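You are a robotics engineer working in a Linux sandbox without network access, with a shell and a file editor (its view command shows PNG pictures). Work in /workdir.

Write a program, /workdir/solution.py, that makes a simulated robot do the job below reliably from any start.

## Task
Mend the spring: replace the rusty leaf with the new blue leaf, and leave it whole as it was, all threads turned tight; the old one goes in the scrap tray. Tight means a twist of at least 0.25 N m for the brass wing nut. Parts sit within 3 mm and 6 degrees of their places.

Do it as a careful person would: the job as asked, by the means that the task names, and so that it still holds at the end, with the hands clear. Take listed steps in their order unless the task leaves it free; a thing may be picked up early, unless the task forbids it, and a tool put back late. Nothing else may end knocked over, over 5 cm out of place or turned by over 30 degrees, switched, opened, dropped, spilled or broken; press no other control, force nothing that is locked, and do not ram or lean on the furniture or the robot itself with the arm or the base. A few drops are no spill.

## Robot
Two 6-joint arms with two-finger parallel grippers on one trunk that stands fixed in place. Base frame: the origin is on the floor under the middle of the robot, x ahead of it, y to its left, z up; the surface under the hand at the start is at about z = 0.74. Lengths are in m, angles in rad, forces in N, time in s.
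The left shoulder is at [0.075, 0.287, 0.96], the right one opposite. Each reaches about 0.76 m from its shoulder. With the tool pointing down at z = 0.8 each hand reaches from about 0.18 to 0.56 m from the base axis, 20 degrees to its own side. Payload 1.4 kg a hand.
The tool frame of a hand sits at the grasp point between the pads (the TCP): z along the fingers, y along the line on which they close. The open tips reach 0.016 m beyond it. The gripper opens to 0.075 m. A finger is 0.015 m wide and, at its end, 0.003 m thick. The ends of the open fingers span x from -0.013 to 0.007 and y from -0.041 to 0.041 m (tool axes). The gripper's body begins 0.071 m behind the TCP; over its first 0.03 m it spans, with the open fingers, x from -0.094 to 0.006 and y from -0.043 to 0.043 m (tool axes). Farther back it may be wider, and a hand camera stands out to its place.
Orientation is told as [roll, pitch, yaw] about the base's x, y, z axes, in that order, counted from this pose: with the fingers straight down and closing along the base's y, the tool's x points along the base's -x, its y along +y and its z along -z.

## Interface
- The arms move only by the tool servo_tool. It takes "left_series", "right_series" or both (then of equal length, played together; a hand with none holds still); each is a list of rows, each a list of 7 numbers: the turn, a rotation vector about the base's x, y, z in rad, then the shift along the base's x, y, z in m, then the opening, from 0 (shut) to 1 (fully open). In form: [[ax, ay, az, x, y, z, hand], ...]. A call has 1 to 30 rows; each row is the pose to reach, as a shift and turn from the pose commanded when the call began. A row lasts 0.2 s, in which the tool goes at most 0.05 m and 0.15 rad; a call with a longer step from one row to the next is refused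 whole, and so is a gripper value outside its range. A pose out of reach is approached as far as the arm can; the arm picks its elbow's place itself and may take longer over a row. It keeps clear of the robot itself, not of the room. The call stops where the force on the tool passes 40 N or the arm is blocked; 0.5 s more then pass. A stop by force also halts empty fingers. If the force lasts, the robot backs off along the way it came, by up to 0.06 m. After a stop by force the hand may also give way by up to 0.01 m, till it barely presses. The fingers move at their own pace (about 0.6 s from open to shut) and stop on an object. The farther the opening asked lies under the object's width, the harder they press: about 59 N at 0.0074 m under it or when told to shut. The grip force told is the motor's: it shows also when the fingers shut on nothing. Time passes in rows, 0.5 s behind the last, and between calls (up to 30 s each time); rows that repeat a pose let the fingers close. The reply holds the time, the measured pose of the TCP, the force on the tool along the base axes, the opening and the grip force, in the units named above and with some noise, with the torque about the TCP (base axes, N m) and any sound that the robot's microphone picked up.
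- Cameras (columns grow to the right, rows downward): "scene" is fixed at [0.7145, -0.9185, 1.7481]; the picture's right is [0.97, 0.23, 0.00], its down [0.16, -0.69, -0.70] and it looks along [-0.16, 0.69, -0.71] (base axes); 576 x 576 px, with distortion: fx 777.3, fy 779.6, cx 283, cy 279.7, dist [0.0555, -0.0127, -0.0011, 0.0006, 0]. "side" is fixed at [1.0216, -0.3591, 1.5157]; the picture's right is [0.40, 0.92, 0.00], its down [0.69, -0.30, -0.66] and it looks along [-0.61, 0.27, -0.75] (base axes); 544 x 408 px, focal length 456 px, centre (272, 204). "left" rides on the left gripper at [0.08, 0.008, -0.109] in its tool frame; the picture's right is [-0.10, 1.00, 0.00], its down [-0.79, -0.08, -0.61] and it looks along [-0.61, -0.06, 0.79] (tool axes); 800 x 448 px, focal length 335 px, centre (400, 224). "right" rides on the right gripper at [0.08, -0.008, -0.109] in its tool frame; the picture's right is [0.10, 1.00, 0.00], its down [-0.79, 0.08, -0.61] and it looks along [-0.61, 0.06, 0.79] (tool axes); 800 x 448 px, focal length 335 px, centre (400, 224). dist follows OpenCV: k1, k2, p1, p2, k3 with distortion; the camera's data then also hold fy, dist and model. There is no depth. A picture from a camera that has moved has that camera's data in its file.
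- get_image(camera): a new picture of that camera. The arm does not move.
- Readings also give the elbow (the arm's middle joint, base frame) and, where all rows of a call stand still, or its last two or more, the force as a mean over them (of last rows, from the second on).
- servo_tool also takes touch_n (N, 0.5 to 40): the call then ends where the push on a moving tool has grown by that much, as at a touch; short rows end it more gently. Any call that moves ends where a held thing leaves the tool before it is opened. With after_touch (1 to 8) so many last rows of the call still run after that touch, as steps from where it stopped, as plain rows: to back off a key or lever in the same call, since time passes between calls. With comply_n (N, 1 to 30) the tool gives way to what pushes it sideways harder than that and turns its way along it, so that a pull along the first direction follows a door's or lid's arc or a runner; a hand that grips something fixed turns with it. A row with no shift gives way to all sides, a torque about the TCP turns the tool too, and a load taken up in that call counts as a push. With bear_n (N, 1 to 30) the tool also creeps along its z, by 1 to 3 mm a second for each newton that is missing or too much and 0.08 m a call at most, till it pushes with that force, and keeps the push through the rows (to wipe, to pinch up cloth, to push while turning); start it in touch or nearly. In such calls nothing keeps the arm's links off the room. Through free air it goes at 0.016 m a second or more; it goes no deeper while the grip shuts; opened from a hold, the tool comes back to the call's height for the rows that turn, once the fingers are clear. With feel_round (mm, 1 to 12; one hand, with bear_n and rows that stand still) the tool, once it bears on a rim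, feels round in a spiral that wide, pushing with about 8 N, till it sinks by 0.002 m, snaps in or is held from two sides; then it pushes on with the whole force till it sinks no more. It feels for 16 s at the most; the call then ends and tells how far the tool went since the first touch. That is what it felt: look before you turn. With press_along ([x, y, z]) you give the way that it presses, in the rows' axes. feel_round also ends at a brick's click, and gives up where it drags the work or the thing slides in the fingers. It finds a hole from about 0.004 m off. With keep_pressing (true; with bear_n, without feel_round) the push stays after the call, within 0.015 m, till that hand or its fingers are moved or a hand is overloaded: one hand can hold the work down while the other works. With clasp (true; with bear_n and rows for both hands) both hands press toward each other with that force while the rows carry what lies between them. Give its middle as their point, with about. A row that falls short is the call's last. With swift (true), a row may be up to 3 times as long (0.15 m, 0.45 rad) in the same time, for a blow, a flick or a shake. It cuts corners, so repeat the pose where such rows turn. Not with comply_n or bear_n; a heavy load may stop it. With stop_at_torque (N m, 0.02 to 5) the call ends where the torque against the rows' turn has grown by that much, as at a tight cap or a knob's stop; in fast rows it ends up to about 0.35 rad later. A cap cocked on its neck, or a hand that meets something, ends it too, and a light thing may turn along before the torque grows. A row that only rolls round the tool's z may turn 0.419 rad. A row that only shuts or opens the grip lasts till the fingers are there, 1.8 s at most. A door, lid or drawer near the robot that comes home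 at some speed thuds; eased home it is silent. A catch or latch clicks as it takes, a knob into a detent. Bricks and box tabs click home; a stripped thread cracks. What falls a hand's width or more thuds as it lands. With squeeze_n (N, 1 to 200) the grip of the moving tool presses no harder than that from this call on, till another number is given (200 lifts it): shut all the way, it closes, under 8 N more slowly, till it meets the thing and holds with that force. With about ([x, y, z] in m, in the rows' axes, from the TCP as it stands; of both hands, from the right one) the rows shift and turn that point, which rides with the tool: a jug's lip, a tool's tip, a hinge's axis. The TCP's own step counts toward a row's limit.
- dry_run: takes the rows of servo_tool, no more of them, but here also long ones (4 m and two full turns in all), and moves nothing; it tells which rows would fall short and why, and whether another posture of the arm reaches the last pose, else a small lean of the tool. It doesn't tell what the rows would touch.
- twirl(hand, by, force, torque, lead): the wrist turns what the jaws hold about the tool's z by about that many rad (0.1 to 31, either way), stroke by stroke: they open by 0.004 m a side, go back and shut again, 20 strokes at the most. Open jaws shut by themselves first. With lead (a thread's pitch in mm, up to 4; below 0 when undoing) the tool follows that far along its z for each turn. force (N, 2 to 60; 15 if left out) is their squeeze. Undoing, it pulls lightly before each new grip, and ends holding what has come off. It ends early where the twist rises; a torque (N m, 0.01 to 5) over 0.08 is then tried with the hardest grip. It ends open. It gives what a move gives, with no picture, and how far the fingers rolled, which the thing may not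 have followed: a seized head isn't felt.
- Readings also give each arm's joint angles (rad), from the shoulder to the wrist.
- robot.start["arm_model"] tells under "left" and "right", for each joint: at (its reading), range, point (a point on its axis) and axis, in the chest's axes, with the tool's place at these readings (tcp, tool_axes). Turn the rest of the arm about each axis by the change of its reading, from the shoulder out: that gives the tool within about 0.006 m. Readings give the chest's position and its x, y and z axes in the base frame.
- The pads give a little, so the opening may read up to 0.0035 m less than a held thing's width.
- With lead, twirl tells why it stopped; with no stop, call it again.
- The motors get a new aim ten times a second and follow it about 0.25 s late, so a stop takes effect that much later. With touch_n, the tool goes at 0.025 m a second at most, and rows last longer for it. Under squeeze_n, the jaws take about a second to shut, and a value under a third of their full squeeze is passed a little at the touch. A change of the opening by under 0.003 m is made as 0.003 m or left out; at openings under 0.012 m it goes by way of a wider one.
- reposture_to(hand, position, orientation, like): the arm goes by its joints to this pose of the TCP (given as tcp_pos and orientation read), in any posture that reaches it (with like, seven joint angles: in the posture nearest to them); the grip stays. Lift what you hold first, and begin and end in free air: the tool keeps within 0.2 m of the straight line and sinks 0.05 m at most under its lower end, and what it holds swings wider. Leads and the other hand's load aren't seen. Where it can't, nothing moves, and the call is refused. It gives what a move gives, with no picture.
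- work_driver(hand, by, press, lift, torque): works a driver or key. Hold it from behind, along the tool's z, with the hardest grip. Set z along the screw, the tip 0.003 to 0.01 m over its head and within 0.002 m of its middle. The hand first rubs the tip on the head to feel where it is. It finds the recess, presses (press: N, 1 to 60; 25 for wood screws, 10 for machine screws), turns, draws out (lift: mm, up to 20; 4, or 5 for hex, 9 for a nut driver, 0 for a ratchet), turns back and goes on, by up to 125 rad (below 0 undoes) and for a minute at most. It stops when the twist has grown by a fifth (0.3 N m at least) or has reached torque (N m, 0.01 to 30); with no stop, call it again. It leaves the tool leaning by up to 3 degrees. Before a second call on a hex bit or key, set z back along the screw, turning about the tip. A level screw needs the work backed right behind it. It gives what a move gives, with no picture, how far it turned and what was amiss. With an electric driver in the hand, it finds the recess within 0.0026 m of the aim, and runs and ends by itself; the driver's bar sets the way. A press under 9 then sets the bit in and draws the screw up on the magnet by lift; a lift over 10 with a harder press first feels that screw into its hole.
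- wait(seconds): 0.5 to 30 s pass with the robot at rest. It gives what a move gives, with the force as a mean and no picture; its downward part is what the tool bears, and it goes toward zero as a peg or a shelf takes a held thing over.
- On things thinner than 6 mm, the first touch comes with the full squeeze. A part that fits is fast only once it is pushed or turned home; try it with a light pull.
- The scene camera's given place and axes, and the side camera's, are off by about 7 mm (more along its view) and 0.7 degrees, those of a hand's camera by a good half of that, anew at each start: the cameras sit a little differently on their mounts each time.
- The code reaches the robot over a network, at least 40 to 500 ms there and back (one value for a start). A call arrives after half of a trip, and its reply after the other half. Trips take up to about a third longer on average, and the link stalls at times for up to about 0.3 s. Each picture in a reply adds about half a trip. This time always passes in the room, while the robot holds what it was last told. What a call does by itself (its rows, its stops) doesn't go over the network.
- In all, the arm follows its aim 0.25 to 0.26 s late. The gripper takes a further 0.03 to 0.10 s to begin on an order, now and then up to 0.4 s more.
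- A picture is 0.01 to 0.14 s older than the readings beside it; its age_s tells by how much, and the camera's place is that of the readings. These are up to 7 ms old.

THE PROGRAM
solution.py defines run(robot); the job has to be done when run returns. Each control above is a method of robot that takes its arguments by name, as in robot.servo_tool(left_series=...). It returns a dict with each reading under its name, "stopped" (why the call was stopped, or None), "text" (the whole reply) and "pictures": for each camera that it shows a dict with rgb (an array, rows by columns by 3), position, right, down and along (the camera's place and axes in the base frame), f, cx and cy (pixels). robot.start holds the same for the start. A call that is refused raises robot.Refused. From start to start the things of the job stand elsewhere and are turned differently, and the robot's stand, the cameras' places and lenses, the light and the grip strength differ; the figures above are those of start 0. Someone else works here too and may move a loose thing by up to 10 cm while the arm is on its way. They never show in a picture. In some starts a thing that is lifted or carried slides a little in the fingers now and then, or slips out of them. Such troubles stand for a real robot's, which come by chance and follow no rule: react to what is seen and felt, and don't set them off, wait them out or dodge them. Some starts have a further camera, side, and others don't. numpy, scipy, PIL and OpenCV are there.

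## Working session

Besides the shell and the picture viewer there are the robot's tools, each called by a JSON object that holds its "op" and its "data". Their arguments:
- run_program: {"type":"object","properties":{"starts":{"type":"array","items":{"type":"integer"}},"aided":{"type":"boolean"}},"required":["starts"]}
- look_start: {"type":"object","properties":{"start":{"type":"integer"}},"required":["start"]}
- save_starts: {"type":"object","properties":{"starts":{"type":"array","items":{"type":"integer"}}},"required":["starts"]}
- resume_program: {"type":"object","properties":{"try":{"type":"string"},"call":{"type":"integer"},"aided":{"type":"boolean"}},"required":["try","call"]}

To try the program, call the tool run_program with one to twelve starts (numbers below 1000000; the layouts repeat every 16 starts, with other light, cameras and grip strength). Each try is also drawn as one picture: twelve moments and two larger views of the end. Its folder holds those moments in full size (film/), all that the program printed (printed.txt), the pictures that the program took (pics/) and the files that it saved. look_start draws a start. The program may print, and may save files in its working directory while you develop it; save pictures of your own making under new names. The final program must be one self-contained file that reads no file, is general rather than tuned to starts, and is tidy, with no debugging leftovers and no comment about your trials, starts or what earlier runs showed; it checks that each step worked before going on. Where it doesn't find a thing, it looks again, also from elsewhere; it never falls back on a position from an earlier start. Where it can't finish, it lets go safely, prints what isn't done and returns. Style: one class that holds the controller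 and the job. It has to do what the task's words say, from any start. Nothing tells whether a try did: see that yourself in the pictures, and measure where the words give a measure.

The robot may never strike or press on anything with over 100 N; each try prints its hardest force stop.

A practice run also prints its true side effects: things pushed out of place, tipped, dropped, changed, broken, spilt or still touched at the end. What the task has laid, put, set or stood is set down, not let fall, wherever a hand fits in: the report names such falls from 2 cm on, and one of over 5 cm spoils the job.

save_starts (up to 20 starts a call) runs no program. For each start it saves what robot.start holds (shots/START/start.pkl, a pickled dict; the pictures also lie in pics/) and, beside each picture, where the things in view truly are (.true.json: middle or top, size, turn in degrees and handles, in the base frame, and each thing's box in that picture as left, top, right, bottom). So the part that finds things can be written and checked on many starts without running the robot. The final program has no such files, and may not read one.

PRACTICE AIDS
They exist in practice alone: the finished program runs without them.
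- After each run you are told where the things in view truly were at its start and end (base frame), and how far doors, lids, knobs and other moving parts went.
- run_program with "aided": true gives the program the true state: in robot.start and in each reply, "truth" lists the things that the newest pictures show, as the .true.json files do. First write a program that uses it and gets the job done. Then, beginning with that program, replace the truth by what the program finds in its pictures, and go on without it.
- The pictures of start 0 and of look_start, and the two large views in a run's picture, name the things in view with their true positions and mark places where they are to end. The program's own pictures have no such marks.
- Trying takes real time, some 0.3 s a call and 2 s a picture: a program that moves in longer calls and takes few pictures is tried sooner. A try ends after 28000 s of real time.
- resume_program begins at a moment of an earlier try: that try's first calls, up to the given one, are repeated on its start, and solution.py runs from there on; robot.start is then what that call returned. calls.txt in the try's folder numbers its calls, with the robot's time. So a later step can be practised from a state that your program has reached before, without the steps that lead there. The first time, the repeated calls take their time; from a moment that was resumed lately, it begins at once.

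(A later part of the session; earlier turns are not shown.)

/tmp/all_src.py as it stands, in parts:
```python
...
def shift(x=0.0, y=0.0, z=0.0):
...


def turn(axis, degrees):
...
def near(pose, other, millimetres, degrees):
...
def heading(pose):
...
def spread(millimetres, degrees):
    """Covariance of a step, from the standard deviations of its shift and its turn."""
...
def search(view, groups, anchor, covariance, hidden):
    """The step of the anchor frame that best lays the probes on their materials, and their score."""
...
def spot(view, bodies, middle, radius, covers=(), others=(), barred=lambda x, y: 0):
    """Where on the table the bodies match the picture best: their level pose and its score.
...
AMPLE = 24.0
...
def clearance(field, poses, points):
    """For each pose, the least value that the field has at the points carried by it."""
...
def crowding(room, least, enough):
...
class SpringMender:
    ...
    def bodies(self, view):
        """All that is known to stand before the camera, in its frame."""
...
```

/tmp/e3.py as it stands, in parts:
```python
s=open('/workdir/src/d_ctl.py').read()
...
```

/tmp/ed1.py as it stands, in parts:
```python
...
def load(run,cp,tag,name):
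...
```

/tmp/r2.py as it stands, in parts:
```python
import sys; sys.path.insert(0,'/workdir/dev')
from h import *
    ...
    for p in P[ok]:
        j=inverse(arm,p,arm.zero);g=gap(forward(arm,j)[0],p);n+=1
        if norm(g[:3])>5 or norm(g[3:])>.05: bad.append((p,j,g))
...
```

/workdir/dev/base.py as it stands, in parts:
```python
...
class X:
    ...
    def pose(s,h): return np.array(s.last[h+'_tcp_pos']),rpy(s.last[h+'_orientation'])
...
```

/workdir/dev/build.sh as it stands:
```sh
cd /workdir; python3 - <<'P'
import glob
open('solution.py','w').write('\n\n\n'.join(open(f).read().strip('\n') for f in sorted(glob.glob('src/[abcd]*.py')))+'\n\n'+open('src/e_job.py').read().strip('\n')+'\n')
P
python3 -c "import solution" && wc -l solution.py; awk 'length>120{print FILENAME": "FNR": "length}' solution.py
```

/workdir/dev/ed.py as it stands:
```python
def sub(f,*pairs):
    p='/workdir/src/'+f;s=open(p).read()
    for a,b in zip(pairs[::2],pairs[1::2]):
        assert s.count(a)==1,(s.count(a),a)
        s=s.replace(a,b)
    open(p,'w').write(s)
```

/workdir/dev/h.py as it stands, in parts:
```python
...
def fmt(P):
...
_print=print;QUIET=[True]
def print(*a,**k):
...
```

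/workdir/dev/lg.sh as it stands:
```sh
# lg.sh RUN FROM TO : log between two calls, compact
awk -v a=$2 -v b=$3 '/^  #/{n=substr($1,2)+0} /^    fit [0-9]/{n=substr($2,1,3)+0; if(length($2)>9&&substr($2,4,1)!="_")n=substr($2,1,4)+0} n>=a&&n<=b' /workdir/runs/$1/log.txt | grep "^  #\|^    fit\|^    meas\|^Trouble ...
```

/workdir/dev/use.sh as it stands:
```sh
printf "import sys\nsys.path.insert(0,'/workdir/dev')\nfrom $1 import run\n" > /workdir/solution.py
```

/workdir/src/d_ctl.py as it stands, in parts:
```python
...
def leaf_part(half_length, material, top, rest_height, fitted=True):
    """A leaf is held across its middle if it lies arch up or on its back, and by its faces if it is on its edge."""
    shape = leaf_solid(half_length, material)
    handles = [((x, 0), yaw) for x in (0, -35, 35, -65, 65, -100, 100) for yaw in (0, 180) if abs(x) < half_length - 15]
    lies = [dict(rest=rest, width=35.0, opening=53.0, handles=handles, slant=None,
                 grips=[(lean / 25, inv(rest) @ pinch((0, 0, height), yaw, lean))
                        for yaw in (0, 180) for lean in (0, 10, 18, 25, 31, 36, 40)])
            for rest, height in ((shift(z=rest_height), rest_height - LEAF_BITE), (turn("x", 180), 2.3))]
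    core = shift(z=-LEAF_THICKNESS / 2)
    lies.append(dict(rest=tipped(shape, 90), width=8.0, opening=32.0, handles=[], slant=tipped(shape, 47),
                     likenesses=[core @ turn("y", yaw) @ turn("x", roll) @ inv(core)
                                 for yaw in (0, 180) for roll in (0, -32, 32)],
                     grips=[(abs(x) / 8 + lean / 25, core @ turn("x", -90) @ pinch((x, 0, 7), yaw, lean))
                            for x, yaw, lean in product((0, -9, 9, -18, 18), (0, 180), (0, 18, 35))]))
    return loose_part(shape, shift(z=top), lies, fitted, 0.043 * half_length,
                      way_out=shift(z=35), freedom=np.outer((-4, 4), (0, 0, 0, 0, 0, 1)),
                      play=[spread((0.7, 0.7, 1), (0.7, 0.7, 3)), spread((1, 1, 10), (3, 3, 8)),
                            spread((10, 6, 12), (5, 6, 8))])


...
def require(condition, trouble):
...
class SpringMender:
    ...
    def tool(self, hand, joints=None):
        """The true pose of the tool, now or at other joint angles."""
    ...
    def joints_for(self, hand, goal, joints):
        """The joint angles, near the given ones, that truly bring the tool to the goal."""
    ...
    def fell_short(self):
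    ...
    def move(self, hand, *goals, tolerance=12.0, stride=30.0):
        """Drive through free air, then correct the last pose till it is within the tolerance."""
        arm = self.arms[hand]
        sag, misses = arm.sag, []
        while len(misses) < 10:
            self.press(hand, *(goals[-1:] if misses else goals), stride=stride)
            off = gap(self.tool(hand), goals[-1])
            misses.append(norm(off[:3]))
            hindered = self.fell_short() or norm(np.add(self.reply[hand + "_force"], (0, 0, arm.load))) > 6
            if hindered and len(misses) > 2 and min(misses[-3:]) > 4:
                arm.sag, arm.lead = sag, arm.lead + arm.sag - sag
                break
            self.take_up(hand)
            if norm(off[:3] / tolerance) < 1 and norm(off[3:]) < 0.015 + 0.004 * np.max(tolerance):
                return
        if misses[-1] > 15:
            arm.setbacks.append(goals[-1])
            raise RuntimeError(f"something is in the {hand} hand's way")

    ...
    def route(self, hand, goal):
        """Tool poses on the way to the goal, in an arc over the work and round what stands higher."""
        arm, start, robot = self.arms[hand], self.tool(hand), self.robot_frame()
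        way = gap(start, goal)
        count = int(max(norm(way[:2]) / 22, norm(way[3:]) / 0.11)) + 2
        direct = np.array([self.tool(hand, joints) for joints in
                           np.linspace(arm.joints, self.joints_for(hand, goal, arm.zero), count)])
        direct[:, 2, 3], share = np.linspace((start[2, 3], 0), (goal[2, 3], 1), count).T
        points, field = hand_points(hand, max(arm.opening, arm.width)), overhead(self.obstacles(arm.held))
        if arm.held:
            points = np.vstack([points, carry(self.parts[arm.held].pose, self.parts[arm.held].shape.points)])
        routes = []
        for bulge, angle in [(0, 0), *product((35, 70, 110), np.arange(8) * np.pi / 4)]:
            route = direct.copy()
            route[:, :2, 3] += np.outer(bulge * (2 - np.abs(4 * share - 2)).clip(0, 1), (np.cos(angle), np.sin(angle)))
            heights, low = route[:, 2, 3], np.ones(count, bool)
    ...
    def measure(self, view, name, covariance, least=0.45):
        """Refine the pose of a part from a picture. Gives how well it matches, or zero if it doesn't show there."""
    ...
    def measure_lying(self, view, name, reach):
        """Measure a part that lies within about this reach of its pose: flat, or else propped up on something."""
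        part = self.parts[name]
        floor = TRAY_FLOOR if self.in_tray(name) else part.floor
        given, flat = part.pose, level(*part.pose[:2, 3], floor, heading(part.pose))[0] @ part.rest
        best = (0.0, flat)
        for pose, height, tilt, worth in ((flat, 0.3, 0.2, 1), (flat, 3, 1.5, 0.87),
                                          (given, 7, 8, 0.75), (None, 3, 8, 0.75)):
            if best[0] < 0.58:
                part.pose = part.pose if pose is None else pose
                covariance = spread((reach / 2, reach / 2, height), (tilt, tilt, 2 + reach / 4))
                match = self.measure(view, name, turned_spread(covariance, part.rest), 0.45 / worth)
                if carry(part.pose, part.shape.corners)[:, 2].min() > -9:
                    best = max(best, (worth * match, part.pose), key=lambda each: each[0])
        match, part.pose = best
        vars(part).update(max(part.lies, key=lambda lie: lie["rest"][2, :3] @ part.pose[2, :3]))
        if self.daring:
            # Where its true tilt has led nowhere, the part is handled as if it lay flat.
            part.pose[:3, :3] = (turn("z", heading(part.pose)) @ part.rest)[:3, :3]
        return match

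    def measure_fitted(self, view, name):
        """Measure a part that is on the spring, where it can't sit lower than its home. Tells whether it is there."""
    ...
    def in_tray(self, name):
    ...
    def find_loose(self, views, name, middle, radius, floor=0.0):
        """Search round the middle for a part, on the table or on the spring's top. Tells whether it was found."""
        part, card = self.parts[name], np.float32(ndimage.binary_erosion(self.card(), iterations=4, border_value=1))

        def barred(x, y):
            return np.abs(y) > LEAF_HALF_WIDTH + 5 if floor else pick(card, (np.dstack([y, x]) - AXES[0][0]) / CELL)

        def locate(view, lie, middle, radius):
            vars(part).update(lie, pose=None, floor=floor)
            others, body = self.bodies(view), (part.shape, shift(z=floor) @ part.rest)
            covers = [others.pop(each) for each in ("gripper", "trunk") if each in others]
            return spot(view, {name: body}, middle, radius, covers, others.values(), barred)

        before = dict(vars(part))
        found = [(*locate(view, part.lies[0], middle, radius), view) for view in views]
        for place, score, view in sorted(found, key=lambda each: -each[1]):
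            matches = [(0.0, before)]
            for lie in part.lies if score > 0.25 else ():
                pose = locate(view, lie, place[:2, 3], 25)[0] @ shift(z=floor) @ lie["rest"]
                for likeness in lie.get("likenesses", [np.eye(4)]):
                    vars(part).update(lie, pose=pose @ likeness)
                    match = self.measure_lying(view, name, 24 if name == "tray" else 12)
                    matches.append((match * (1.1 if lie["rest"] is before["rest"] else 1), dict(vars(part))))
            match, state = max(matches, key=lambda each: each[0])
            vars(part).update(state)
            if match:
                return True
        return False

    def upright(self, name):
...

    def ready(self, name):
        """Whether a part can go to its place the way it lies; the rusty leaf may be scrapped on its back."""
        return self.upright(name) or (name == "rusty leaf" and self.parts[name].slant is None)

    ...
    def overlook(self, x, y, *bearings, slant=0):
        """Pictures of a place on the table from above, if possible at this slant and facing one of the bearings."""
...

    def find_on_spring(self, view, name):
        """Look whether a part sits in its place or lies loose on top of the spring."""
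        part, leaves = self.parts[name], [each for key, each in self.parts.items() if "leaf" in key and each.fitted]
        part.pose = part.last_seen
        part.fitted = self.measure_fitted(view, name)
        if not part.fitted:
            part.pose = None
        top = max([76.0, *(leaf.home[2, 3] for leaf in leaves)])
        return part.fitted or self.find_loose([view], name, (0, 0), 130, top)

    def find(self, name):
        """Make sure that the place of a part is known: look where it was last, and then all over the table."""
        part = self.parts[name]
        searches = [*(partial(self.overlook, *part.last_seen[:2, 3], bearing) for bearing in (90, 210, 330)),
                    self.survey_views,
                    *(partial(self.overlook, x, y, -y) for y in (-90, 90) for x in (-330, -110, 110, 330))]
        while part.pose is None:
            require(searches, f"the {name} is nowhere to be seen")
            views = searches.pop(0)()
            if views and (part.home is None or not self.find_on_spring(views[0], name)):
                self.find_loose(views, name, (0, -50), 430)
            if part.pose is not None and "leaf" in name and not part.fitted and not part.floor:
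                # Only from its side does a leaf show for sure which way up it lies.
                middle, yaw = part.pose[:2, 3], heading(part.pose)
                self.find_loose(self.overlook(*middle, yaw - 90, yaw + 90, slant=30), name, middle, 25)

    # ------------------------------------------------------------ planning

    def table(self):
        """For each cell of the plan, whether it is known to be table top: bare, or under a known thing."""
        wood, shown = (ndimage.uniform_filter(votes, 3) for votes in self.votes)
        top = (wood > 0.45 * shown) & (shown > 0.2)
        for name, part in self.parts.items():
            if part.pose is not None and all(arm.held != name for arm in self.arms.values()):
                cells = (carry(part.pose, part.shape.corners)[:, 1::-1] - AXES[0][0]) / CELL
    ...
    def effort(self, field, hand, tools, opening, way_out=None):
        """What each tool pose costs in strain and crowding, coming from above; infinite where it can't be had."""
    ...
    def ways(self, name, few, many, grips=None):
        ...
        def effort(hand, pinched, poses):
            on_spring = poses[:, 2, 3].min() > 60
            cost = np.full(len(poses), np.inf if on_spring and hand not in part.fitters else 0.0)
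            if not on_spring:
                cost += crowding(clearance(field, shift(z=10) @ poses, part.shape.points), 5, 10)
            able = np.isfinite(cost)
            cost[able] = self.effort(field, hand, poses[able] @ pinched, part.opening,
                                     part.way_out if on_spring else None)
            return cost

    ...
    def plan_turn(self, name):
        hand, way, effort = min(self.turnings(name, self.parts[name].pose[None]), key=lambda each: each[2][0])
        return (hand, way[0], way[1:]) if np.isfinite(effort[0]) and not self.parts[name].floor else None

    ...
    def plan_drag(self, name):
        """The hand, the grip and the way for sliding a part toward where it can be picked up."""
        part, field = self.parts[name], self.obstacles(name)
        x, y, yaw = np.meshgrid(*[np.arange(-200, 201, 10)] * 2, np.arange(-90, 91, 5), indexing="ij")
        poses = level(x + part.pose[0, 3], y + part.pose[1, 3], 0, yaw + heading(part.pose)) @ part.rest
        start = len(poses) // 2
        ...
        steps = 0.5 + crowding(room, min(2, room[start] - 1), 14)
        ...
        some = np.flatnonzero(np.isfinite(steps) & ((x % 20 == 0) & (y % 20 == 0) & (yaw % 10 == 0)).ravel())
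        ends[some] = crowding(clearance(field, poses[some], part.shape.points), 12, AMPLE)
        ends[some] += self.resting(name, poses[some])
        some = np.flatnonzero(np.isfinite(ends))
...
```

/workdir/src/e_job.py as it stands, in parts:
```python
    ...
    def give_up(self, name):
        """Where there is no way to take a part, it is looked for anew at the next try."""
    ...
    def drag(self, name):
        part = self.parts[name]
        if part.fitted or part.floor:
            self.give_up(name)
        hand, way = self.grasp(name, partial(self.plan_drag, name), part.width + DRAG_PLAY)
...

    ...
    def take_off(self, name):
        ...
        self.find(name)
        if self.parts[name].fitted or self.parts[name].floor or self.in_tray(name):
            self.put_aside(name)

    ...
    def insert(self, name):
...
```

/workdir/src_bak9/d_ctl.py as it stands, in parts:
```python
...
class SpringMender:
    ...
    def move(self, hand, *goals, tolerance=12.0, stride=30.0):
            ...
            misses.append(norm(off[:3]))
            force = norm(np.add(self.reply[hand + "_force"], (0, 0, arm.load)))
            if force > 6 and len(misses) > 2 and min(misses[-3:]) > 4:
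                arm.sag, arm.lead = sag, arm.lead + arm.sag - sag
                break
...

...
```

```bash
cd /workdir; cat > /tmp/e1.py <<'E'
import sys; sys.path.insert(0,'/workdir/dev')
from ed import sub
sub('d_ctl.py',
'''    lies = [dict(rest=rest, width=35.0, opening=53.0, handles=handles, slant=None,
''','''    ramps = [shift(z=39) @ turn("y", side * 2600 / half_length) for side in (1, -1)]
    lies = [dict(rest=rest, width=35.0, opening=53.0, handles=handles, slant=None,
                 likenesses=[np.eye(4), *(inv(rest) @ ramp @ rest for ramp in ramps)],
''',
'''        if self.daring:
            # Where its true tilt has led nowhere, the part is handled as if it lay flat.
''','''        if self.daring and part.rest[2, :3] @ part.pose[2, :3] > 0.96:
            # Where a slight tilt has led nowhere, the part is handled as if it lay flat.
''',
'''            if part.pose is not None and "leaf" in name and not part.fitted and not part.floor:
                # Only from its side does a leaf show for sure which way up it lies.
                middle, yaw = part.pose[:2, 3], heading(part.pose)
                self.find_loose(self.overlook(*middle, yaw - 90, yaw + 90, slant=30), name, middle, 25)
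''','''            if part.pose is not None and "leaf" in name and not part.fitted:
                self.look_again(name, views)

    def look_again(self, name, views):
        """Only from its side does a leaf show which way up it lies and what it leans on. All pictures must agree."""
        part = self.parts[name]
        first, middle, yaw = dict(vars(part)), part.pose[:2, 3], heading(part.pose)
        side_views = self.overlook(*middle, yaw - 90, yaw + 90, slant=30)
        self.find_loose(side_views, name, middle, 100)

        def match(state):
            vars(part).update(state)
            return sum(self.measure(view, name, spread(3, 2), 0.2) for view in views + side_views)

        vars(part).update(max(dict(vars(part)), first, key=match))
''',
'''    def ready(self, name):
''','''    def raised(self, name):
        """Whether a part is on the spring, or leans on something."""
        return self.parts[name].pose[2, 3] > self.parts[name].rest[2, 3] + 15

    def ready(self, name):
''',
'''if np.isfinite(effort[0]) and not self.parts[name].floor else None''','''if np.isfinite(effort[0]) and not self.raised(name) else None''',
'''part.shape.points), 5, 10)''','''part.shape.points), 5 - 5 * self.daring, 10)''',
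'''        ends[some] = crowding(clearance(field, poses[some], part.shape.points), 12, AMPLE)
''','''        ends[some] = 2 * crowding(clearance(field, poses[some], part.shape.points), 7, AMPLE)
''',
'''        direct = np.array([self.tool(hand, joints) for joints in
                           np.linspace(arm.joints, self.joints_for(hand, goal, arm.zero), count)])
''','''        end = min((self.joints_for(hand, goal, arm.zero + (0, 0, 0, 0, 0, roll)) for roll in (0, -2, 2)),
                  key=lambda joints: not near(self.tool(hand, joints), goal, 60, 15))
        direct = np.array([self.tool(hand, joints) for joints in np.linspace(arm.joints, end, count)])
''')
sub('e_job.py',
'''        if part.fitted or part.floor:
            self.give_up(name)''','''        if self.raised(name):
            self.give_up(name)''',
'''        if self.parts[name].fitted or self.parts[name].floor or self.in_tray(name):''','''        if self.raised(name) or self.in_tray(name):''')
E
python3 /tmp/e1.py; sed -i 's/j=inverse(arm,p,arm.zero);/j=min((inverse(arm,p,arm.zero+(0,0,0,0,0,r)) for r in (0,-2,2)),key=lambda j:not near(forward(arm,j)[0],p,60,15));/' /tmp/r2.py; python3 /tmp/r2.py
cat > /tmp/p3.py <<'E'
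import sys; sys.path.insert(0,'/tmp')
from ed1 import *
from h import _print
C=pickle.load(open('/tmp/cases.pkl','rb'))
extra=[('070_start1204',246,'blue leaf',['248_left','253_left'],(0,[-83.5,88,38,180,-21,-55]),0),('070_start1204',246,'blue leaf',['248_left','286_left'],(0,[-83.5,88,38,180,-21,-55]),0),('070_start1204',246,'blue leaf',['253_left','286_left'],(0,[-83.5,88,38,180,-21,-55]),0)]
C=extra+C[::-1]
k=int(sys.argv[1])
for run,cp,name,tags,truth,w in C[k::2]:
    if len(tags)<2 or truth is None: continue
    try: s,v=load(run,'cp_r%d.pkl'%cp,tags[0],name);v2=load(run,'cp_r%d.pkl'%cp,tags[1],name)[1]
    except Exception as e: _print(run,cp,'load',str(e)[:40]);continue
    s.daring=0;p=s.parts[name];t=time.time()
    if p.pose is not None: continue
    s.arms[v2.camera].width=59.8
    ok=s.find_on_spring(v,name) or s.find_loose([v],name,(0,-50),430)
    if not ok: _print(run,cp,'not in first');continue
    a=p.pose;s.overlook=lambda *a,**k:[v2]
    if not p.fitted: s.look_again(name,[v])
    T=truth[1];d=norm(p.pose[:3,3]-T[:3]);R=Rotation.from_euler('xyz',T[3:],True).as_matrix();up=R[2,2]*p.pose[2,2]>0
    _print(run[:3],run[9:],cp,name[:4],'ok' if d<7 and up else 'BAD %s -> %s true %s'%(fmt(a),fmt(p.pose),T),'%.0fs'%(time.time()-t),flush=True)
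E
cd /tmp; (OMP_NUM_THREADS=1 python3 /tmp/p3.py 0 > /tmp/p3_0.txt 2>&1 & OMP_NUM_THREADS=1 timeout 550 python3 /tmp/p3.py 1 > /tmp/p3_1.txt 2>&1; ); cat /tmp/p3_0.txt /tmp/p3_1.txt | grep -v " ok " ; cat /tmp/p3_?.txt | grep -c " ok "
```

```text
0 left 416 0 [0.7  0.16 1.53 1.45 1.56 0.7 ]
0 right 412 0 [0.52 0.24 1.43 1.48 1.57 0.51]
5 left 451 0 [0.51 0.22 1.45 1.47 1.56 0.51]
5 right 438 0 [0.74 0.24 1.43 1.47 1.57 0.73]
9 left 449 0 [-0.61  0.09  1.53  1.52  1.58 -0.61]
9 right 407 0 [0.52 0.24 1.42 1.47 1.56 0.52]
070 1204 246 blue BAD (-45.5 31.5 93.4 | 0.3 0.0 -55.0) -> (-45.5 31.5 93.4 | 0.3 0.0 -55.0) true [-83.5, 88, 38, 180, -21, -55] 24s
070 1204 246 blue BAD (-30.7 30.3 93.3 | 90.0 0.0 -52.7) -> (-30.7 30.3 93.3 | 90.0 0.0 -52.7) true [-83.5, 88, 38, 180, -21, -55] 32s
070 1205 305 shor BAD (-68.6 -61.4 11.3 | -0.0 0.0 -163.4) -> (-68.7 -61.0 11.4 | 0.2 -0.1 17.0) true [-67.4, -63.4, 18.6, -1.4, -3.6, 15.2] 20s
061 1015 228 rust BAD (34.9 -14.0 94.9 | 58.0 1.7 11.5) -> (34.9 -14.0 94.9 | 58.0 1.7 11.5) true [-25.0, 132.5, 10.1, 60.1, -3.2, 3.1] 24s
061 1013 250 rust BAD (-13.8 -16.3 93.2 | 90.0 -0.0 -2.9) -> (-13.8 -16.3 93.2 | 90.0 -0.0 -2.9) true [20.7, 125.6, -2.2, 143.2, 4.8, 167.7] 33s
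070 1204 246 blue BAD (-45.5 31.5 93.4 | 0.3 0.0 -55.0) -> (-45.5 31.5 93.4 | 0.3 0.0 -55.0) true [-83.5, 88, 38, 180, -21, -55] 27s
070 1210 329 rust BAD (95.1 -126.5 24.6 | 1.7 -4.0 1.9) -> (95.1 -126.5 24.6 | 1.7 -4.0 1.9) true [102.6, -103.2, 17.9, -0.2, 0.3, -169.5] 24s
070_start1207 337 not in first
070_start1207 219 not in first
070 1204 246 blue BAD (-45.5 31.5 93.4 | 0.3 0.0 -55.0) -> (-45.5 31.5 93.4 | 0.3 0.0 -55.0) true [-35.4, 37.6, 90.5, 88.8, -0.5, -53.6] 13s
061 1015 444 blue BAD (-1.3 -15.4 101.6 | 62.4 -5.4 -0.2) -> (-1.3 -15.4 101.6 | 62.4 -5.4 -0.2) true [1.0, -2.6, 82.8, -0.0, -0.5, -179.7] 31s
040_start318 181 load 'types.SimpleNamespace' object has no at
040_start312 240 load 'types.SimpleNamespace' object has no at
040_start311 196 load 'types.SimpleNamespace' object has no at
44
```

```bash
cd /workdir; cat > /tmp/p4.py <<'E'
import sys; sys.path.insert(0,'/tmp')
from ed1 import *
from h import _print
run,cp,name='070_start1204','cp_r246.pkl','blue leaf'
for tag in ('248_left','253_left','286_left'):
  for floor in (0,76):
    s,v=load(run,cp,tag,name);s.daring=0;p=s.parts[name];open('log.txt','w')
    others=s.bodies(v);covers=[others.pop(e) for e in ('gripper','trunk')]
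    pl,sc=spot(v,{name:(p.shape,shift(z=floor)@p.rest)},(-45,31),100,covers,others.values())
    r=s.find_loose([v],name,(-45,31),100,floor)
    _print(tag,floor,'spot',fmt(pl),'%.2f'%sc,r,None if p.pose is None else fmt(p.pose), fmt(v.pose))
    for l in sorted(l for l in open('log.txt') if 'meas' in l and ' 0.00 ' not in l)[-3:]: _print(l[:90].rstrip())
E
python3 /tmp/p4.py; python3 dev/mont.py a 2 1.2 runs/070_start1204/pics/$(ls runs/070_start1204/pics | grep "^2[5-9].*png" | head -3 | tr '\n' ' ' | sed 's/ \([0-9]\)/ runs\/070_start1204\/pics\/\1/g') runs/070_start1204/film/09*.png
```

```text
248_left 0 spot (-84.1 96.2 0.0 | 0.0 0.0 -52.0) 0.67 True (-85.0 93.8 17.4 | 0.2 -0.0 -55.0) (-77.6 30.7 313.4 | 151.8 1.3 -125.7)
    meas rusty leaf 0.80 (-46.7 -196.7 17.8 | 0.1 -0.0 -1.0)
    meas rusty leaf 0.81 (-46.6 -196.7 17.8 | 0.1 -0.0 -1.0)
    meas rusty leaf 0.83 (-46.5 -197.5 20.6 | -1.0 0.1 -1.0)
248_left 76 spot (-45.0 31.0 0.0 | 0.0 0.0 128.0) 0.43 True (-44.8 30.7 93.4 | 0.3 0.0 -55.0) (-77.6 30.7 313.4 | 151.8 1.3 -125.7)
    meas rusty leaf 0.83 (-46.5 -197.5 20.5 | -0.8 0.1 -1.0)
    meas rusty leaf 0.88 (-46.3 -198.3 20.3 | 1.2 0.4 -0.8)
    meas rusty leaf 0.88 (-46.3 -198.3 20.3 | 1.2 0.4 -0.8)
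253_left 0 spot (-61.3 50.6 0.0 | 0.0 0.0 -56.0) 0.50 False None (-73.3 100.8 301.2 | 141.5 -0.0 24.4)
    meas blue leaf 0.85 (-83.2 -86.9 20.0 | -2.2 0.2 -8.0)
    meas short leaf 0.80 (-184.9 75.8 11.2 | -0.0 -0.1 -155.9)
    meas short leaf 0.80 (-184.9 75.8 11.2 | -0.0 -0.1 -155.9)
253_left 76 spot (-58.0 57.1 0.0 | 0.0 0.0 -56.0) 0.38 True (-30.8 30.4 93.3 | 90.0 0.0 -52.7) (-73.3 100.8 301.2 | 141.5 -0.0 24.4)
    meas short leaf 0.82 (-184.6 75.4 13.7 | 1.2 -1.9 -155.5)
    meas short leaf 0.83 (-184.3 74.9 12.3 | 7.6 2.1 24.6)
    meas short leaf 0.84 (-184.6 75.4 13.7 | -1.2 1.9 24.5)
286_left 0 spot (0.7 37.5 0.0 | 0.0 0.0 -40.0) 0.64 False None (-232.5 146.6 154.4 | 97.3 -4.3 55.8)
    meas blue leaf 0.57 (0.6 40.0 25.7 | 124.5 -20.7 -54.2)
286_left 76 spot (-61.3 37.5 0.0 | 0.0 0.0 -40.0) 0.23 False None (-232.5 146.6 154.4 | 97.3 -4.3 55.8)
```

View /workdir/view/a.png

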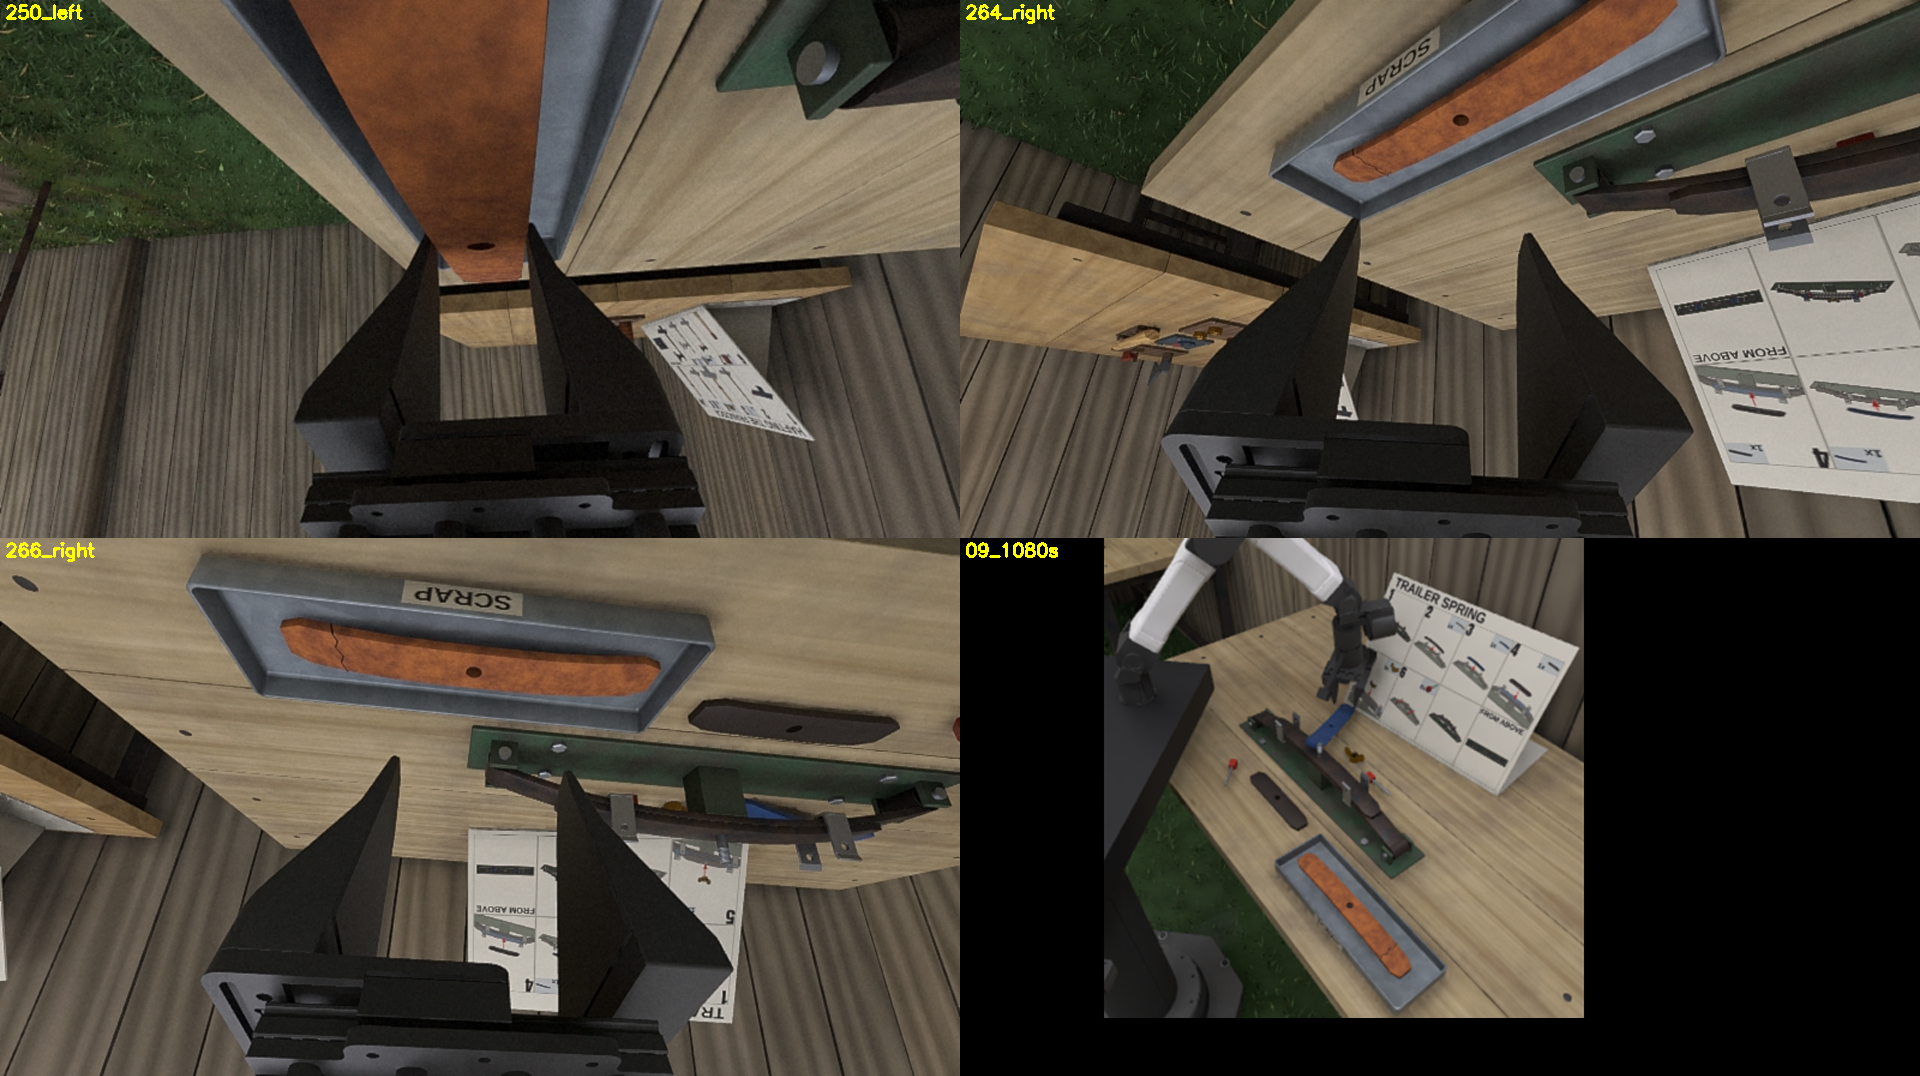

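```bash
cd /workdir; pkill -f p3.py; cat /tmp/p3_0.txt | grep -c " ok "; grep -v " ok " /tmp/p3_0.txt | tail -n +6; sed -i "s/for floor in (0,76)/for floor in (0,)/; s/sorted(l for l in open('log.txt') if 'meas' in l and ' 0.00 ' not in l)\[-3:\]/[l for l in open('log.txt') if 'meas' in l and ' 0.00 ' not in l]/" /tmp/p4.py; python3 /tmp/p4.py
```

```text
25
040_start317 265 load 'types.SimpleNamespace' object has no at
040_start312 202 load 'types.SimpleNamespace' object has no at
040_start309 26 load 'types.SimpleNamespace' object has no at
040_start307 192 load 'types.SimpleNamespace' object has no at
248_left 0 spot (-84.1 96.2 0.0 | 0.0 0.0 -52.0) 0.67 True (-85.0 93.8 17.4 | 0.2 -0.0 -55.0) (-77.6 30.7 313.4 | 151.8 1.3 -125.7)
    meas blue leaf 0.62 (-85.0 93.8 17.4 | 0.2 -0.0 -55.0)
    meas blue leaf 0.59 (-86.6 96.0 17.4 | 0.2 -0.1 -55.0)
    meas blue leaf 0.60 (-85.2 94.1 17.4 | 0.2 -0.0 -55.0)
    meas blue leaf 0.57 (-85.4 95.0 0.0 | -179.9 -0.0 -55.1)
    meas blue leaf 0.62 (-83.6 96.4 0.2 | -178.1 -3.6 -54.1)
    meas blue leaf 0.82 (-84.3 92.9 20.5 | -178.9 -22.4 -56.1)
    meas blue leaf 0.81 (-84.2 92.5 21.3 | -178.7 -24.0 -56.2)
    meas blue leaf 0.57 (-85.4 95.0 0.0 | -179.9 -0.0 -55.1)
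    meas blue leaf 0.62 (-83.6 96.4 0.2 | -178.1 -3.6 -54.1)
    meas blue leaf 0.74 (-87.5 94.8 35.1 | -177.9 -18.3 -55.7)
    meas blue leaf 0.83 (-84.6 90.0 31.1 | 168.3 -20.5 -55.7)
    meas blue leaf 0.57 (-85.4 95.0 0.0 | -179.9 -0.0 -55.1)
    meas blue leaf 0.62 (-83.6 96.4 0.2 | -178.1 -3.6 -54.1)
    meas blue leaf 0.77 (-83.9 91.4 25.2 | -178.7 -23.7 -56.1)
    meas blue leaf 0.79 (-84.0 91.8 23.8 | -178.8 -23.7 -56.2)
    meas blue leaf 0.52 (-84.9 92.9 20.4 | 162.0 -13.3 -54.1)
    meas blue leaf 0.84 (-84.6 90.3 29.1 | 166.9 -21.0 -55.7)
    meas blue leaf 0.47 (-98.9 100.6 19.1 | 87.2 -6.7 125.3)
    meas blue leaf 0.58 (-95.7 92.7 18.1 | 87.6 -0.8 125.2)
    meas blue leaf 0.52 (-85.5 99.5 9.2 | 4.7 -0.1 125.7)
    meas blue leaf 0.64 (-89.4 100.3 20.3 | -11.3 16.1 124.3)
    meas blue leaf 0.56 (-86.2 100.2 7.5 | 174.2 13.0 125.7)
    meas blue leaf 0.77 (-83.7 95.2 13.2 | 178.2 16.5 125.1)
253_left 0 spot (-61.3 50.6 0.0 | 0.0 0.0 -56.0) 0.50 False None (-73.3 100.8 301.2 | 141.5 -0.0 24.4)
    meas blue leaf 0.41 (-79.5 79.6 25.9 | 156.4 -24.1 -55.7)
    meas blue leaf 0.58 (-78.3 80.6 31.4 | 13.1 20.5 125.4)
    meas blue leaf 0.81 (-82.4 84.4 35.1 | 9.4 30.0 127.3)
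286_left 0 spot (0.7 37.5 0.0 | 0.0 0.0 -40.0) 0.64 False None (-232.5 146.6 154.4 | 97.3 -4.3 55.8)
    meas blue leaf 0.57 (0.6 40.0 25.7 | 124.5 -20.7 -54.2)
```

```bash
cd /workdir; cat > /tmp/e2.py <<'E'
import sys; sys.path.insert(0,'/workdir/dev')
from ed import sub
s=open('/workdir/src/d_ctl.py').read()
a=s.index('    def find_on_spring(');b=s.index('    # ------------------------------------------------------------ planning')
s=s[:a]+'''    def find_anywhere(self, views, name, middle, radius):
        """As find_loose, both on the table and on top of the spring."""
        top = max([76.0, *(part.home[2, 3] for key, part in self.parts.items() if "leaf" in key and part.fitted)])
        guesses = self.find_loose(views, name, middle, radius)
        return guesses if name == "tray" else guesses + self.find_loose(views[:1], name, (0, 0), 130, top)

    def find(self, name):
        """Make sure that the place of a part is known: look where it was last, and then all over the table."""
        part = self.parts[name]
        searches = [*(partial(self.overlook, *part.last_seen[:2, 3], bearing) for bearing in (90, 210, 330)),
                    self.survey_views,
                    *(partial(self.overlook, x, y, -y) for y in (-90, 90) for x in (-330, -110, 110, 330))]
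        while part.pose is None:
            require(searches, f"the {name} is nowhere to be seen")
            views, part.pose = searches.pop(0)(), part.last_seen
            part.fitted = bool(views) and name != "tray" and self.measure_fitted(views[0], name)
            if not part.fitted:
                part.pose = None
                guesses = self.find_anywhere(views, name, (0, -50), 430)
                if guesses and "leaf" in name:
                    self.look_again(name, views[:3], guesses)

    def look_again(self, name, views, guesses):
        """Only from its side does a leaf show which way up it lies and what it leans on. All pictures must agree."""
        part = self.parts[name]
        middle, yaw = part.pose[:2, 3], heading(part.pose)
        side_views = self.overlook(*middle, yaw - 90, yaw + 90, slant=30)

        def refined(guess):
            vars(part).update(guess)
            for covariance in (spread(5, 4), spread(2, 1.5)):
                match = sum(self.measure(view, name, covariance, 0.3) for view in side_views + views)
            return match, dict(vars(part))

        guesses = guesses + self.find_anywhere(side_views, name, middle, 100)
        vars(part).update(max(map(refined, guesses), key=lambda each: each[0])[1])

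'''+s[b:]
open('/workdir/src/d_ctl.py','w').write(s)
sub('d_ctl.py',
'''        """Search round the middle for a part, on the table or on the spring's top. Tells whether it was found."""
''','''        """Search round the middle for a part. Gives the states of it that match, and leaves it in the best one."""
''',
'''            match, state = max(matches, key=lambda each: each[0])
            vars(part).update(state)
            if match:
                return True
        return False
''','''            matches.sort(key=lambda each: -each[0])
            vars(part).update(matches[0][1])
            if matches[0][0]:
                return [state for match, state in matches if match]
        return []
''')
E
python3 /tmp/e2.py; python3 - <<'E'
s=open('/tmp/p3.py').read()
a=s.index('    ok=s.find_on_spring');b=s.index('    T=truth')
s=s[:a]+'''    Q=[[v],[v2]];s.overlook=lambda *a,**k:Q.pop(0)
    try: s.find(name)
    except IndexError: _print(run,cp,'not in first');continue
    a=p.pose
'''+s[b:]
s=s.replace("C=extra+C[::-1]","C=extra+[c for c in C[::-1] if c[0][:3]>'045']").replace("'BAD %s -> %s true %s'%(fmt(a),fmt(p.pose),T)","'BAD %s true %s'%(fmt(p.pose),T)").replace("k=int(sys.argv[1])","k=int(sys.argv[1]);os.makedirs('/tmp/w%d'%k,exist_ok=True);os.chdir('/tmp/w%d'%k)")
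open('/tmp/p3.py','w').write(s)
E
cd /tmp; OMP_NUM_THREADS=1 python3 /tmp/p3.py 0 > /tmp/p3_0.txt 2>&1 &
cd /tmp; OMP_NUM_THREADS=1 python3 /tmp/p3.py 1 > /tmp/p3_1.txt 2>&1 &
sleep 420; cat /tmp/p3_?.txt
```

```text
070 1204 246 blue ok 71s
070 1204 246 blue BAD (-44.9 63.6 17.5 | 89.7 -3.4 125.2) true [-83.5, 88, 38, 180, -21, -55] 51s
070 1211 199 shor ok 0s
070 1210 264 shor ok 0s
070 1209 190 shor ok 27s
070 1208 198 shor ok 0s
070 1207 318 shor ok 43s
070 1206 271 rust ok 35s
070 1205 305 shor ok 33s
070 1205 266 shor ok 51s
070 1204 225 rust ok 20s
070 1203 189 shor ok 0s
070 1201 219 rust ok 0s
070 1200 207 shor ok 0s
061 1015 228 rust BAD (34.9 -14.0 94.9 | 57.9 1.7 11.5) true [-25.0, 132.5, 10.1, 60.1, -3.2, 3.1] 45s
061 1014 235 shor ok 0s
070 1204 246 blue ok 50s
070 1211 228 rust ok 0s
070 1210 329 rust BAD (96.1 -131.1 32.7 | 1.0 -5.8 0.9) true [102.6, -103.2, 17.9, -0.2, 0.3, -169.5] 29s
070 1209 205 rust ok 0s
070 1208 211 shor ok 1s
070_start1207 337 not in first
070_start1207 219 not in first
070 1206 255 rust ok 35s
070 1205 285 shor ok 43s
070 1204 246 blue BAD (-84.7 89.4 33.6 | 165.6 -21.0 -55.7) true [-35.4, 37.6, 90.5, 88.8, -0.5, -53.6] 35s
070 1203 230 rust ok 24s
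070 1201 285 rust ok 0s
070 1200 235 rust ok 0s
061 1015 444 blue BAD (-1.3 -15.4 101.6 | 62.4 -5.4 -0.2) true [1.0, -2.6, 82.8, -0.0, -0.5, -179.7] 81s
061 1014 249 shor ok 0s
061 1014 221 shor ok 0s
061 1013 238 rust ok 1s
061 1012 245 rust ok 23s
061 1011 225 blue ok 32s
061 1011 186 shor ok 29s
```

```bash
cd /workdir; sleep 200; cat /tmp/p3_?.txt | grep -c " ok "; cat /tmp/p3_?.txt | grep -v " ok "; sh dev/lg.sh 070_start1210 13 40 140 | grep -v "^fit"; for d in runs/06[0-9]_start* runs/05[2-9]_start* runs/070*; do [ -f $d/log.txt ] && grep -H "^Trouble" $d/log.txt | grep -v "dropped\|left the tool" | sed 's/.*runs.//;s/.log.txt//' ; done | sort | uniq -c | awk '$1<4' | cut -c5-110 | head -70
```

```text
48
070 1204 246 blue BAD (-44.9 63.6 17.5 | 89.7 -3.4 125.2) true [-83.5, 88, 38, 180, -21, -55] 51s
061 1015 228 rust BAD (34.9 -14.0 94.9 | 57.9 1.7 11.5) true [-25.0, 132.5, 10.1, 60.1, -3.2, 3.1] 45s
061 1013 250 rust BAD (-13.8 -15.9 92.9 | 90.2 0.0 -2.8) true [20.7, 125.6, -2.2, 143.2, 4.8, 167.7] 77s
070 1210 329 rust BAD (96.1 -131.1 32.7 | 1.0 -5.8 0.9) true [102.6, -103.2, 17.9, -0.2, 0.3, -169.5] 29s
070_start1207 337 not in first
070_start1207 219 not in first
070 1204 246 blue BAD (-84.7 89.4 33.6 | 165.6 -21.0 -55.7) true [-35.4, 37.6, 90.5, 88.8, -0.5, -53.6] 35s
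061 1015 444 blue BAD (-1.3 -15.4 101.6 | 62.4 -5.4 -0.2) true [1.0, -2.6, 82.8, -0.0, -0.5, -179.7] 81s
#14 r -> (-194 -103 90) off [-1.1 -0.1 -0.3] F [-0 0 2] w 44.8 
meas blue leaf 0.92 (-195.5 -104.6 17.8 | 0.0 0.2 -173.0) 
#16 r -> (-194 -104 44) off [-0.0 0.2 0.7] F [ 1 -1 1] w 44.8 
meas blue leaf 0.94 (-195.2 -105.1 18.0 | 0.1 0.2 -173.3) 
#18 r -> (-193 -105 40) off [0.3 0.1 -0.6] F [ 2 -3 1] w 44.8 
#19 r -> (-193 -105 20) off [0.3 0.2 19.4] F [ 1 -3 1] w 44.8 SHORT
#20 r -> (-193 -105 20) off [0.2 0.1 18.9] F [ 1 -4 1] w 44.8 SHORT
#21 r -> (-193 -105 20) off [-0.4 1.6 15.3] F [ 1 -1 1] w 44.8 SHORT
Trouble: something is in the right hand's way
#23 r -> (-194 -103 71) off [0.4 0.4 -0.8] F [ 1 -0 -1] w 44.8 
=== step 1 make room
#24 r -> (155 -419 266) off [-0.8 1.8 1.0] F [-0 1 1] w 44.8 
#25 l -> (-193 -105 89) off [0.2 0.1 -0.2] F [-0 1 2] w 44.8 
meas blue leaf 0.95 (-195.8 -103.8 17.5 | 0.0 0.3 -172.7) 
#27 l -> (-193 -104 43) off [-1.0 -0.6 -0.3] F [-1 1 1] w 44.8 
meas blue leaf 0.84 (-196.2 -103.8 17.4 | 0.0 0.4 -172.7) 
#29 l -> (-194 -104 39) off [-0.3 0.7 -0.8] F [-0 -1 1] w 44.8 
#30 l -> (-194 -104 19) off [-0.7 -0.0 -0.2] F [-1 0 1] w 44.8 
#31 open left 0 -> 35.0 f 54
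#32 l -> (-174 -105 25) off [1.0 0.2 -0.4] F [-2 -0 -3] w 35.0 
#33 l -> (-174 -105 21) off [2.7 -0.2 0.2] F [-3 -1 -2] w 35.0 
#34 l -> (-174 -105 16) off [2.5 0.0 2.3] F [-0 -1 3] w 35.0 
#35 l -> (-171 -105 18) off [0.4 -0.2 -0.0] F [-1 -0 3] w 35.0 
#36 open left 45 -> 44.8 f 0
#37 l -> (-171 -106 53) off [-0.0 -0.2 0.3] F [ 1 -0 -2] w 44.8 
meas blue leaf 0.95 (-172.1 -106.8 17.5 | 0.0 0.2 166.7) 
=== step 2 take out the left pin
#39 l -> (-379 80 263) off [-1.2 -1.2 1.1] F [ 2 2 -1] w 44.8 
#40 r -> (-108 -41 119) off [0.8 2.3 2.9] F [-0 1 2] w 31.2 
  1 054_start701:Trouble: no hand can get at the blue leaf
  1 054_start702:Trouble: the short leaf is not where it was in the hand
  2 054_start705:Trouble: the nut doesn't go in
  1 054_start709:Trouble: no hand can get at the nut
  1 058_start800:Trouble: no hand can get at the nut
  1 058_start800:Trouble: the nut is not where it was in the hand
  1 058_start801:Trouble: the nut is not where it was
  1 058_start809:Trouble: the blue leaf is not where it was
  1 058_start810:Trouble: something is in the right hand's way
  1 058_start810:Trouble: the nut is not where it was
  1 058_start811:Trouble: the blue leaf is not where it was
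  2 060_start906:Trouble: no hand can get at the nut
  1 060_start906:Trouble: something is in the right hand's way
  1 061_start1007:Trouble: the fingers have caught the leaf below too
  1 061_start1007:Trouble: the nut is not well between the fingers
  1 061_start1007:Trouble: the short leaf doesn't go in
  1 061_start1008:Trouble: no hand can get at the left pin
  1 061_start1008:Trouble: no hand can get at the short leaf
  1 061_start1013:Trouble: no hand can get at the rusty leaf
  1 061_start1015:Trouble: no hand can get at the blue leaf
  1 061_start1015:Trouble: the blue leaf doesn't go in
  1 061_start1015:Trouble: the rusty leaf is not where it was
  1 062_start1013:Trouble: the rusty leaf doesn't come down
  1 063_start1013:Trouble: the tray is not where it was
  1 064_start1015:Trouble: the rusty leaf is not where it was
  1 069_start1104:Trouble: no hand can get at the short leaf
  1 069_start1114:Trouble: something is in the right hand's way
  1 069_start1114:Trouble: the short leaf is not where it was in the hand
  1 070_start1204:Trouble: the blue leaf doesn't stay in its place
  2 070_start1204:Trouble: the blue leaf is not well between the fingers
  2 070_start1205:Trouble: no hand can get at the short leaf
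  2 070_start1205:Trouble: row 1 steps farther than a row can; nothing moved
  2 070_start1205:Trouble: the short leaf is not well between the fingers
  3 070_start1205:Trouble: the short leaf is not where it was
  2 070_start1207:Trouble: the nut is not where it was
  1 070_start1207:Trouble: the rusty leaf is not where it was
  1 070_start1210:Trouble: no hand can get at the left pin
  1 070_start1210:Trouble: no hand can get at the nut
  1 070_start1210:Trouble: something is in the right hand's way
  1 070_start1210:Trouble: the fingers have caught the leaf below too
```

```bash
cd /workdir; cat > /tmp/e3.py <<'E'
import sys; sys.path.insert(0,'/workdir/dev')
from ed import sub
sub('d_ctl.py',
'''            hindered = self.fell_short() or norm(np.add(self.reply[hand + "_force"], (0, 0, arm.load))) > 6
            if hindered and len(misses) > 2 and min(misses[-3:]) > 4:
''','''            force = norm(np.add(self.reply[hand + "_force"], (0, 0, arm.load)))
            if len(misses) > 2 and (force > 16 or (min(misses[-3:]) > 4 and (force > 6 or self.fell_short()))):
''')
E
python3 /tmp/e3.py; sh dev/build.sh; sh dev/use.sh k; grep -n find_on_spring dev/*.py src/*; cat > dev/from.txt <<'E'
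/workdir/runs/070_start1204/cp_r246.pkl 7 8
/workdir/runs/070_start1205/cp_r285.pkl 8 9
/workdir/runs/070_start1210/cp_r329.pkl 6 7
E
cat dev/drop.txt; grep -c . dev/pre.txt; grep -h "F \[" runs/069*/log.txt | python3 -c "
import sys,re,numpy as np
F=[]
for l in sys.stdin:
    m=re.search(r'-> \((\S+) (\S+) (\S+)\).*F \[([^]]*)\]',l)
    if m and float(m[3])>130: F.append(np.linalg.norm([float(x) for x in m[4].split()]))
print(len(F),np.percentile(F,[50,90,99,100]))"
```

```text
1966 solution.py
0 0
0
672 [ 2.44948974  7.28010989 18.42768011 20.34698995]
```

```bash
cd /workdir; python3 - <<'E'
import sys,re,numpy as np,glob
for d in sorted(glob.glob('runs/069*')+glob.glob('runs/060*')):
    F=[];ex=None
    for l in open(d+'/log.txt'):
        m=re.search(r'-> \((\S+) (\S+) (\S+)\).*F \[([^]]*)\].* w (\S+)',l)
        if m and float(m[5])>40 and (float(m[3])>130 or 35<float(m[3])<95):
            F.append(np.linalg.norm([float(x) for x in m[4].split()]))
            if F[-1]==max(F): ex=re.sub(r' +',' ',l)[:100].strip()
    print(d[5:],len(F),np.percentile(F,[50,90,100]).round(),ex if max(F)>14 else '')
E
```

```text
060_start900 48 [2. 3. 4.] 
060_start901 48 [2. 3. 4.] 
060_start902 58 [ 2.  7. 10.] 
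060_start903 52 [2. 3. 4.] 
060_start904 52 [2. 3. 5.] 
060_start905 53 [2. 4. 8.] 
060_start906 66 [2. 6. 7.] 
060_start907 50 [2. 3. 5.] 
060_start908 47 [2. 3. 4.] 
060_start909 60 [ 2.  6. 11.] 
060_start910 55 [2. 3. 5.] 
060_start911 50 [ 2.  7. 11.] 
069_start1104 62 [2. 6. 9.] 
069_start1105 47 [2. 3. 5.] 
069_start1106 56 [2. 3. 5.] 
069_start1107 45 [2. 3. 5.] 
069_start1108 49 [2. 3. 5.] 
069_start1109 51 [2. 3. 4.] 
069_start1110 58 [3. 7. 7.] 
069_start1114 68 [ 2.  5. 11.] 
069_start1115 50 [2. 3. 4.] 
069_start1117 60 [3. 6. 9.] 
069_start1118 49 [2. 4. 5.] 
069_start1119 55 [ 3.  7. 12.] 
```

{"op": "resume_program", "data": {"try": "070_start1204", "call": 246}}

```text
start 1204: the program ran to its end; ended at 829 s after 87 calls; force stops 0; side effects: none; picture: runs/072_start1204/film.png
truly, at the start (base frame, m): long black leaf middle [0.435, 0.223, 0.804], turned -45.0 degrees; blue leaf middle [0.305, 0.289, 0.749], turned -139.0 degrees; short black leaf middle [0.435, 0.223, 0.826], turned -45.0 degrees; red clip pin middle [0.354, 0.294, 0.824], turned -45.0 degrees; red clip pin middle [0.507, 0.142, 0.824], turned -45.0 degrees; brass wing nut middle [0.435, 0.223, 0.844], turned -45.0 degrees; rusty leaf middle [0.435, 0.223, 0.815], turned -45.0 degrees; scrap top [0.53, -0.064, 0.744], turned -45.0 degrees; scrap tray middle [0.53, -0.064, 0.752], turned -45.0 degrees; leaflet middle [0.662, 0.426, 0.873], turned -35.0 degrees
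truly, at the end (base frame, m): long black leaf middle [0.435, 0.223, 0.804], turned -45.0 degrees; blue leaf middle [0.435, 0.223, 0.815], turned -45.0 degrees; short black leaf middle [0.359, 0.166, 0.746], turned -45.0 degrees; red clip pin middle [0.249, 0.222, 0.747], turned 180.0 degrees; red clip pin middle [0.548, 0.228, 0.747], turned -135.0 degrees; brass wing nut middle [0.494, 0.3, 0.752], turned -30.0 degrees; rusty leaf middle [0.524, -0.055, 0.753], turned -45.0 degrees; scrap top [0.53, -0.064, 0.744], turned -45.0 degrees; leaflet middle [0.672, 0.434, 0.873], turned -38.0 degrees; scrap tray middle [0.53, -0.064, 0.752], turned -45.0 degrees
[#250 the blue leaf is not where it was] [#256 the blue leaf is not where it was] [#283 turn blue leaf] 7:#333 t=829 real=300
```

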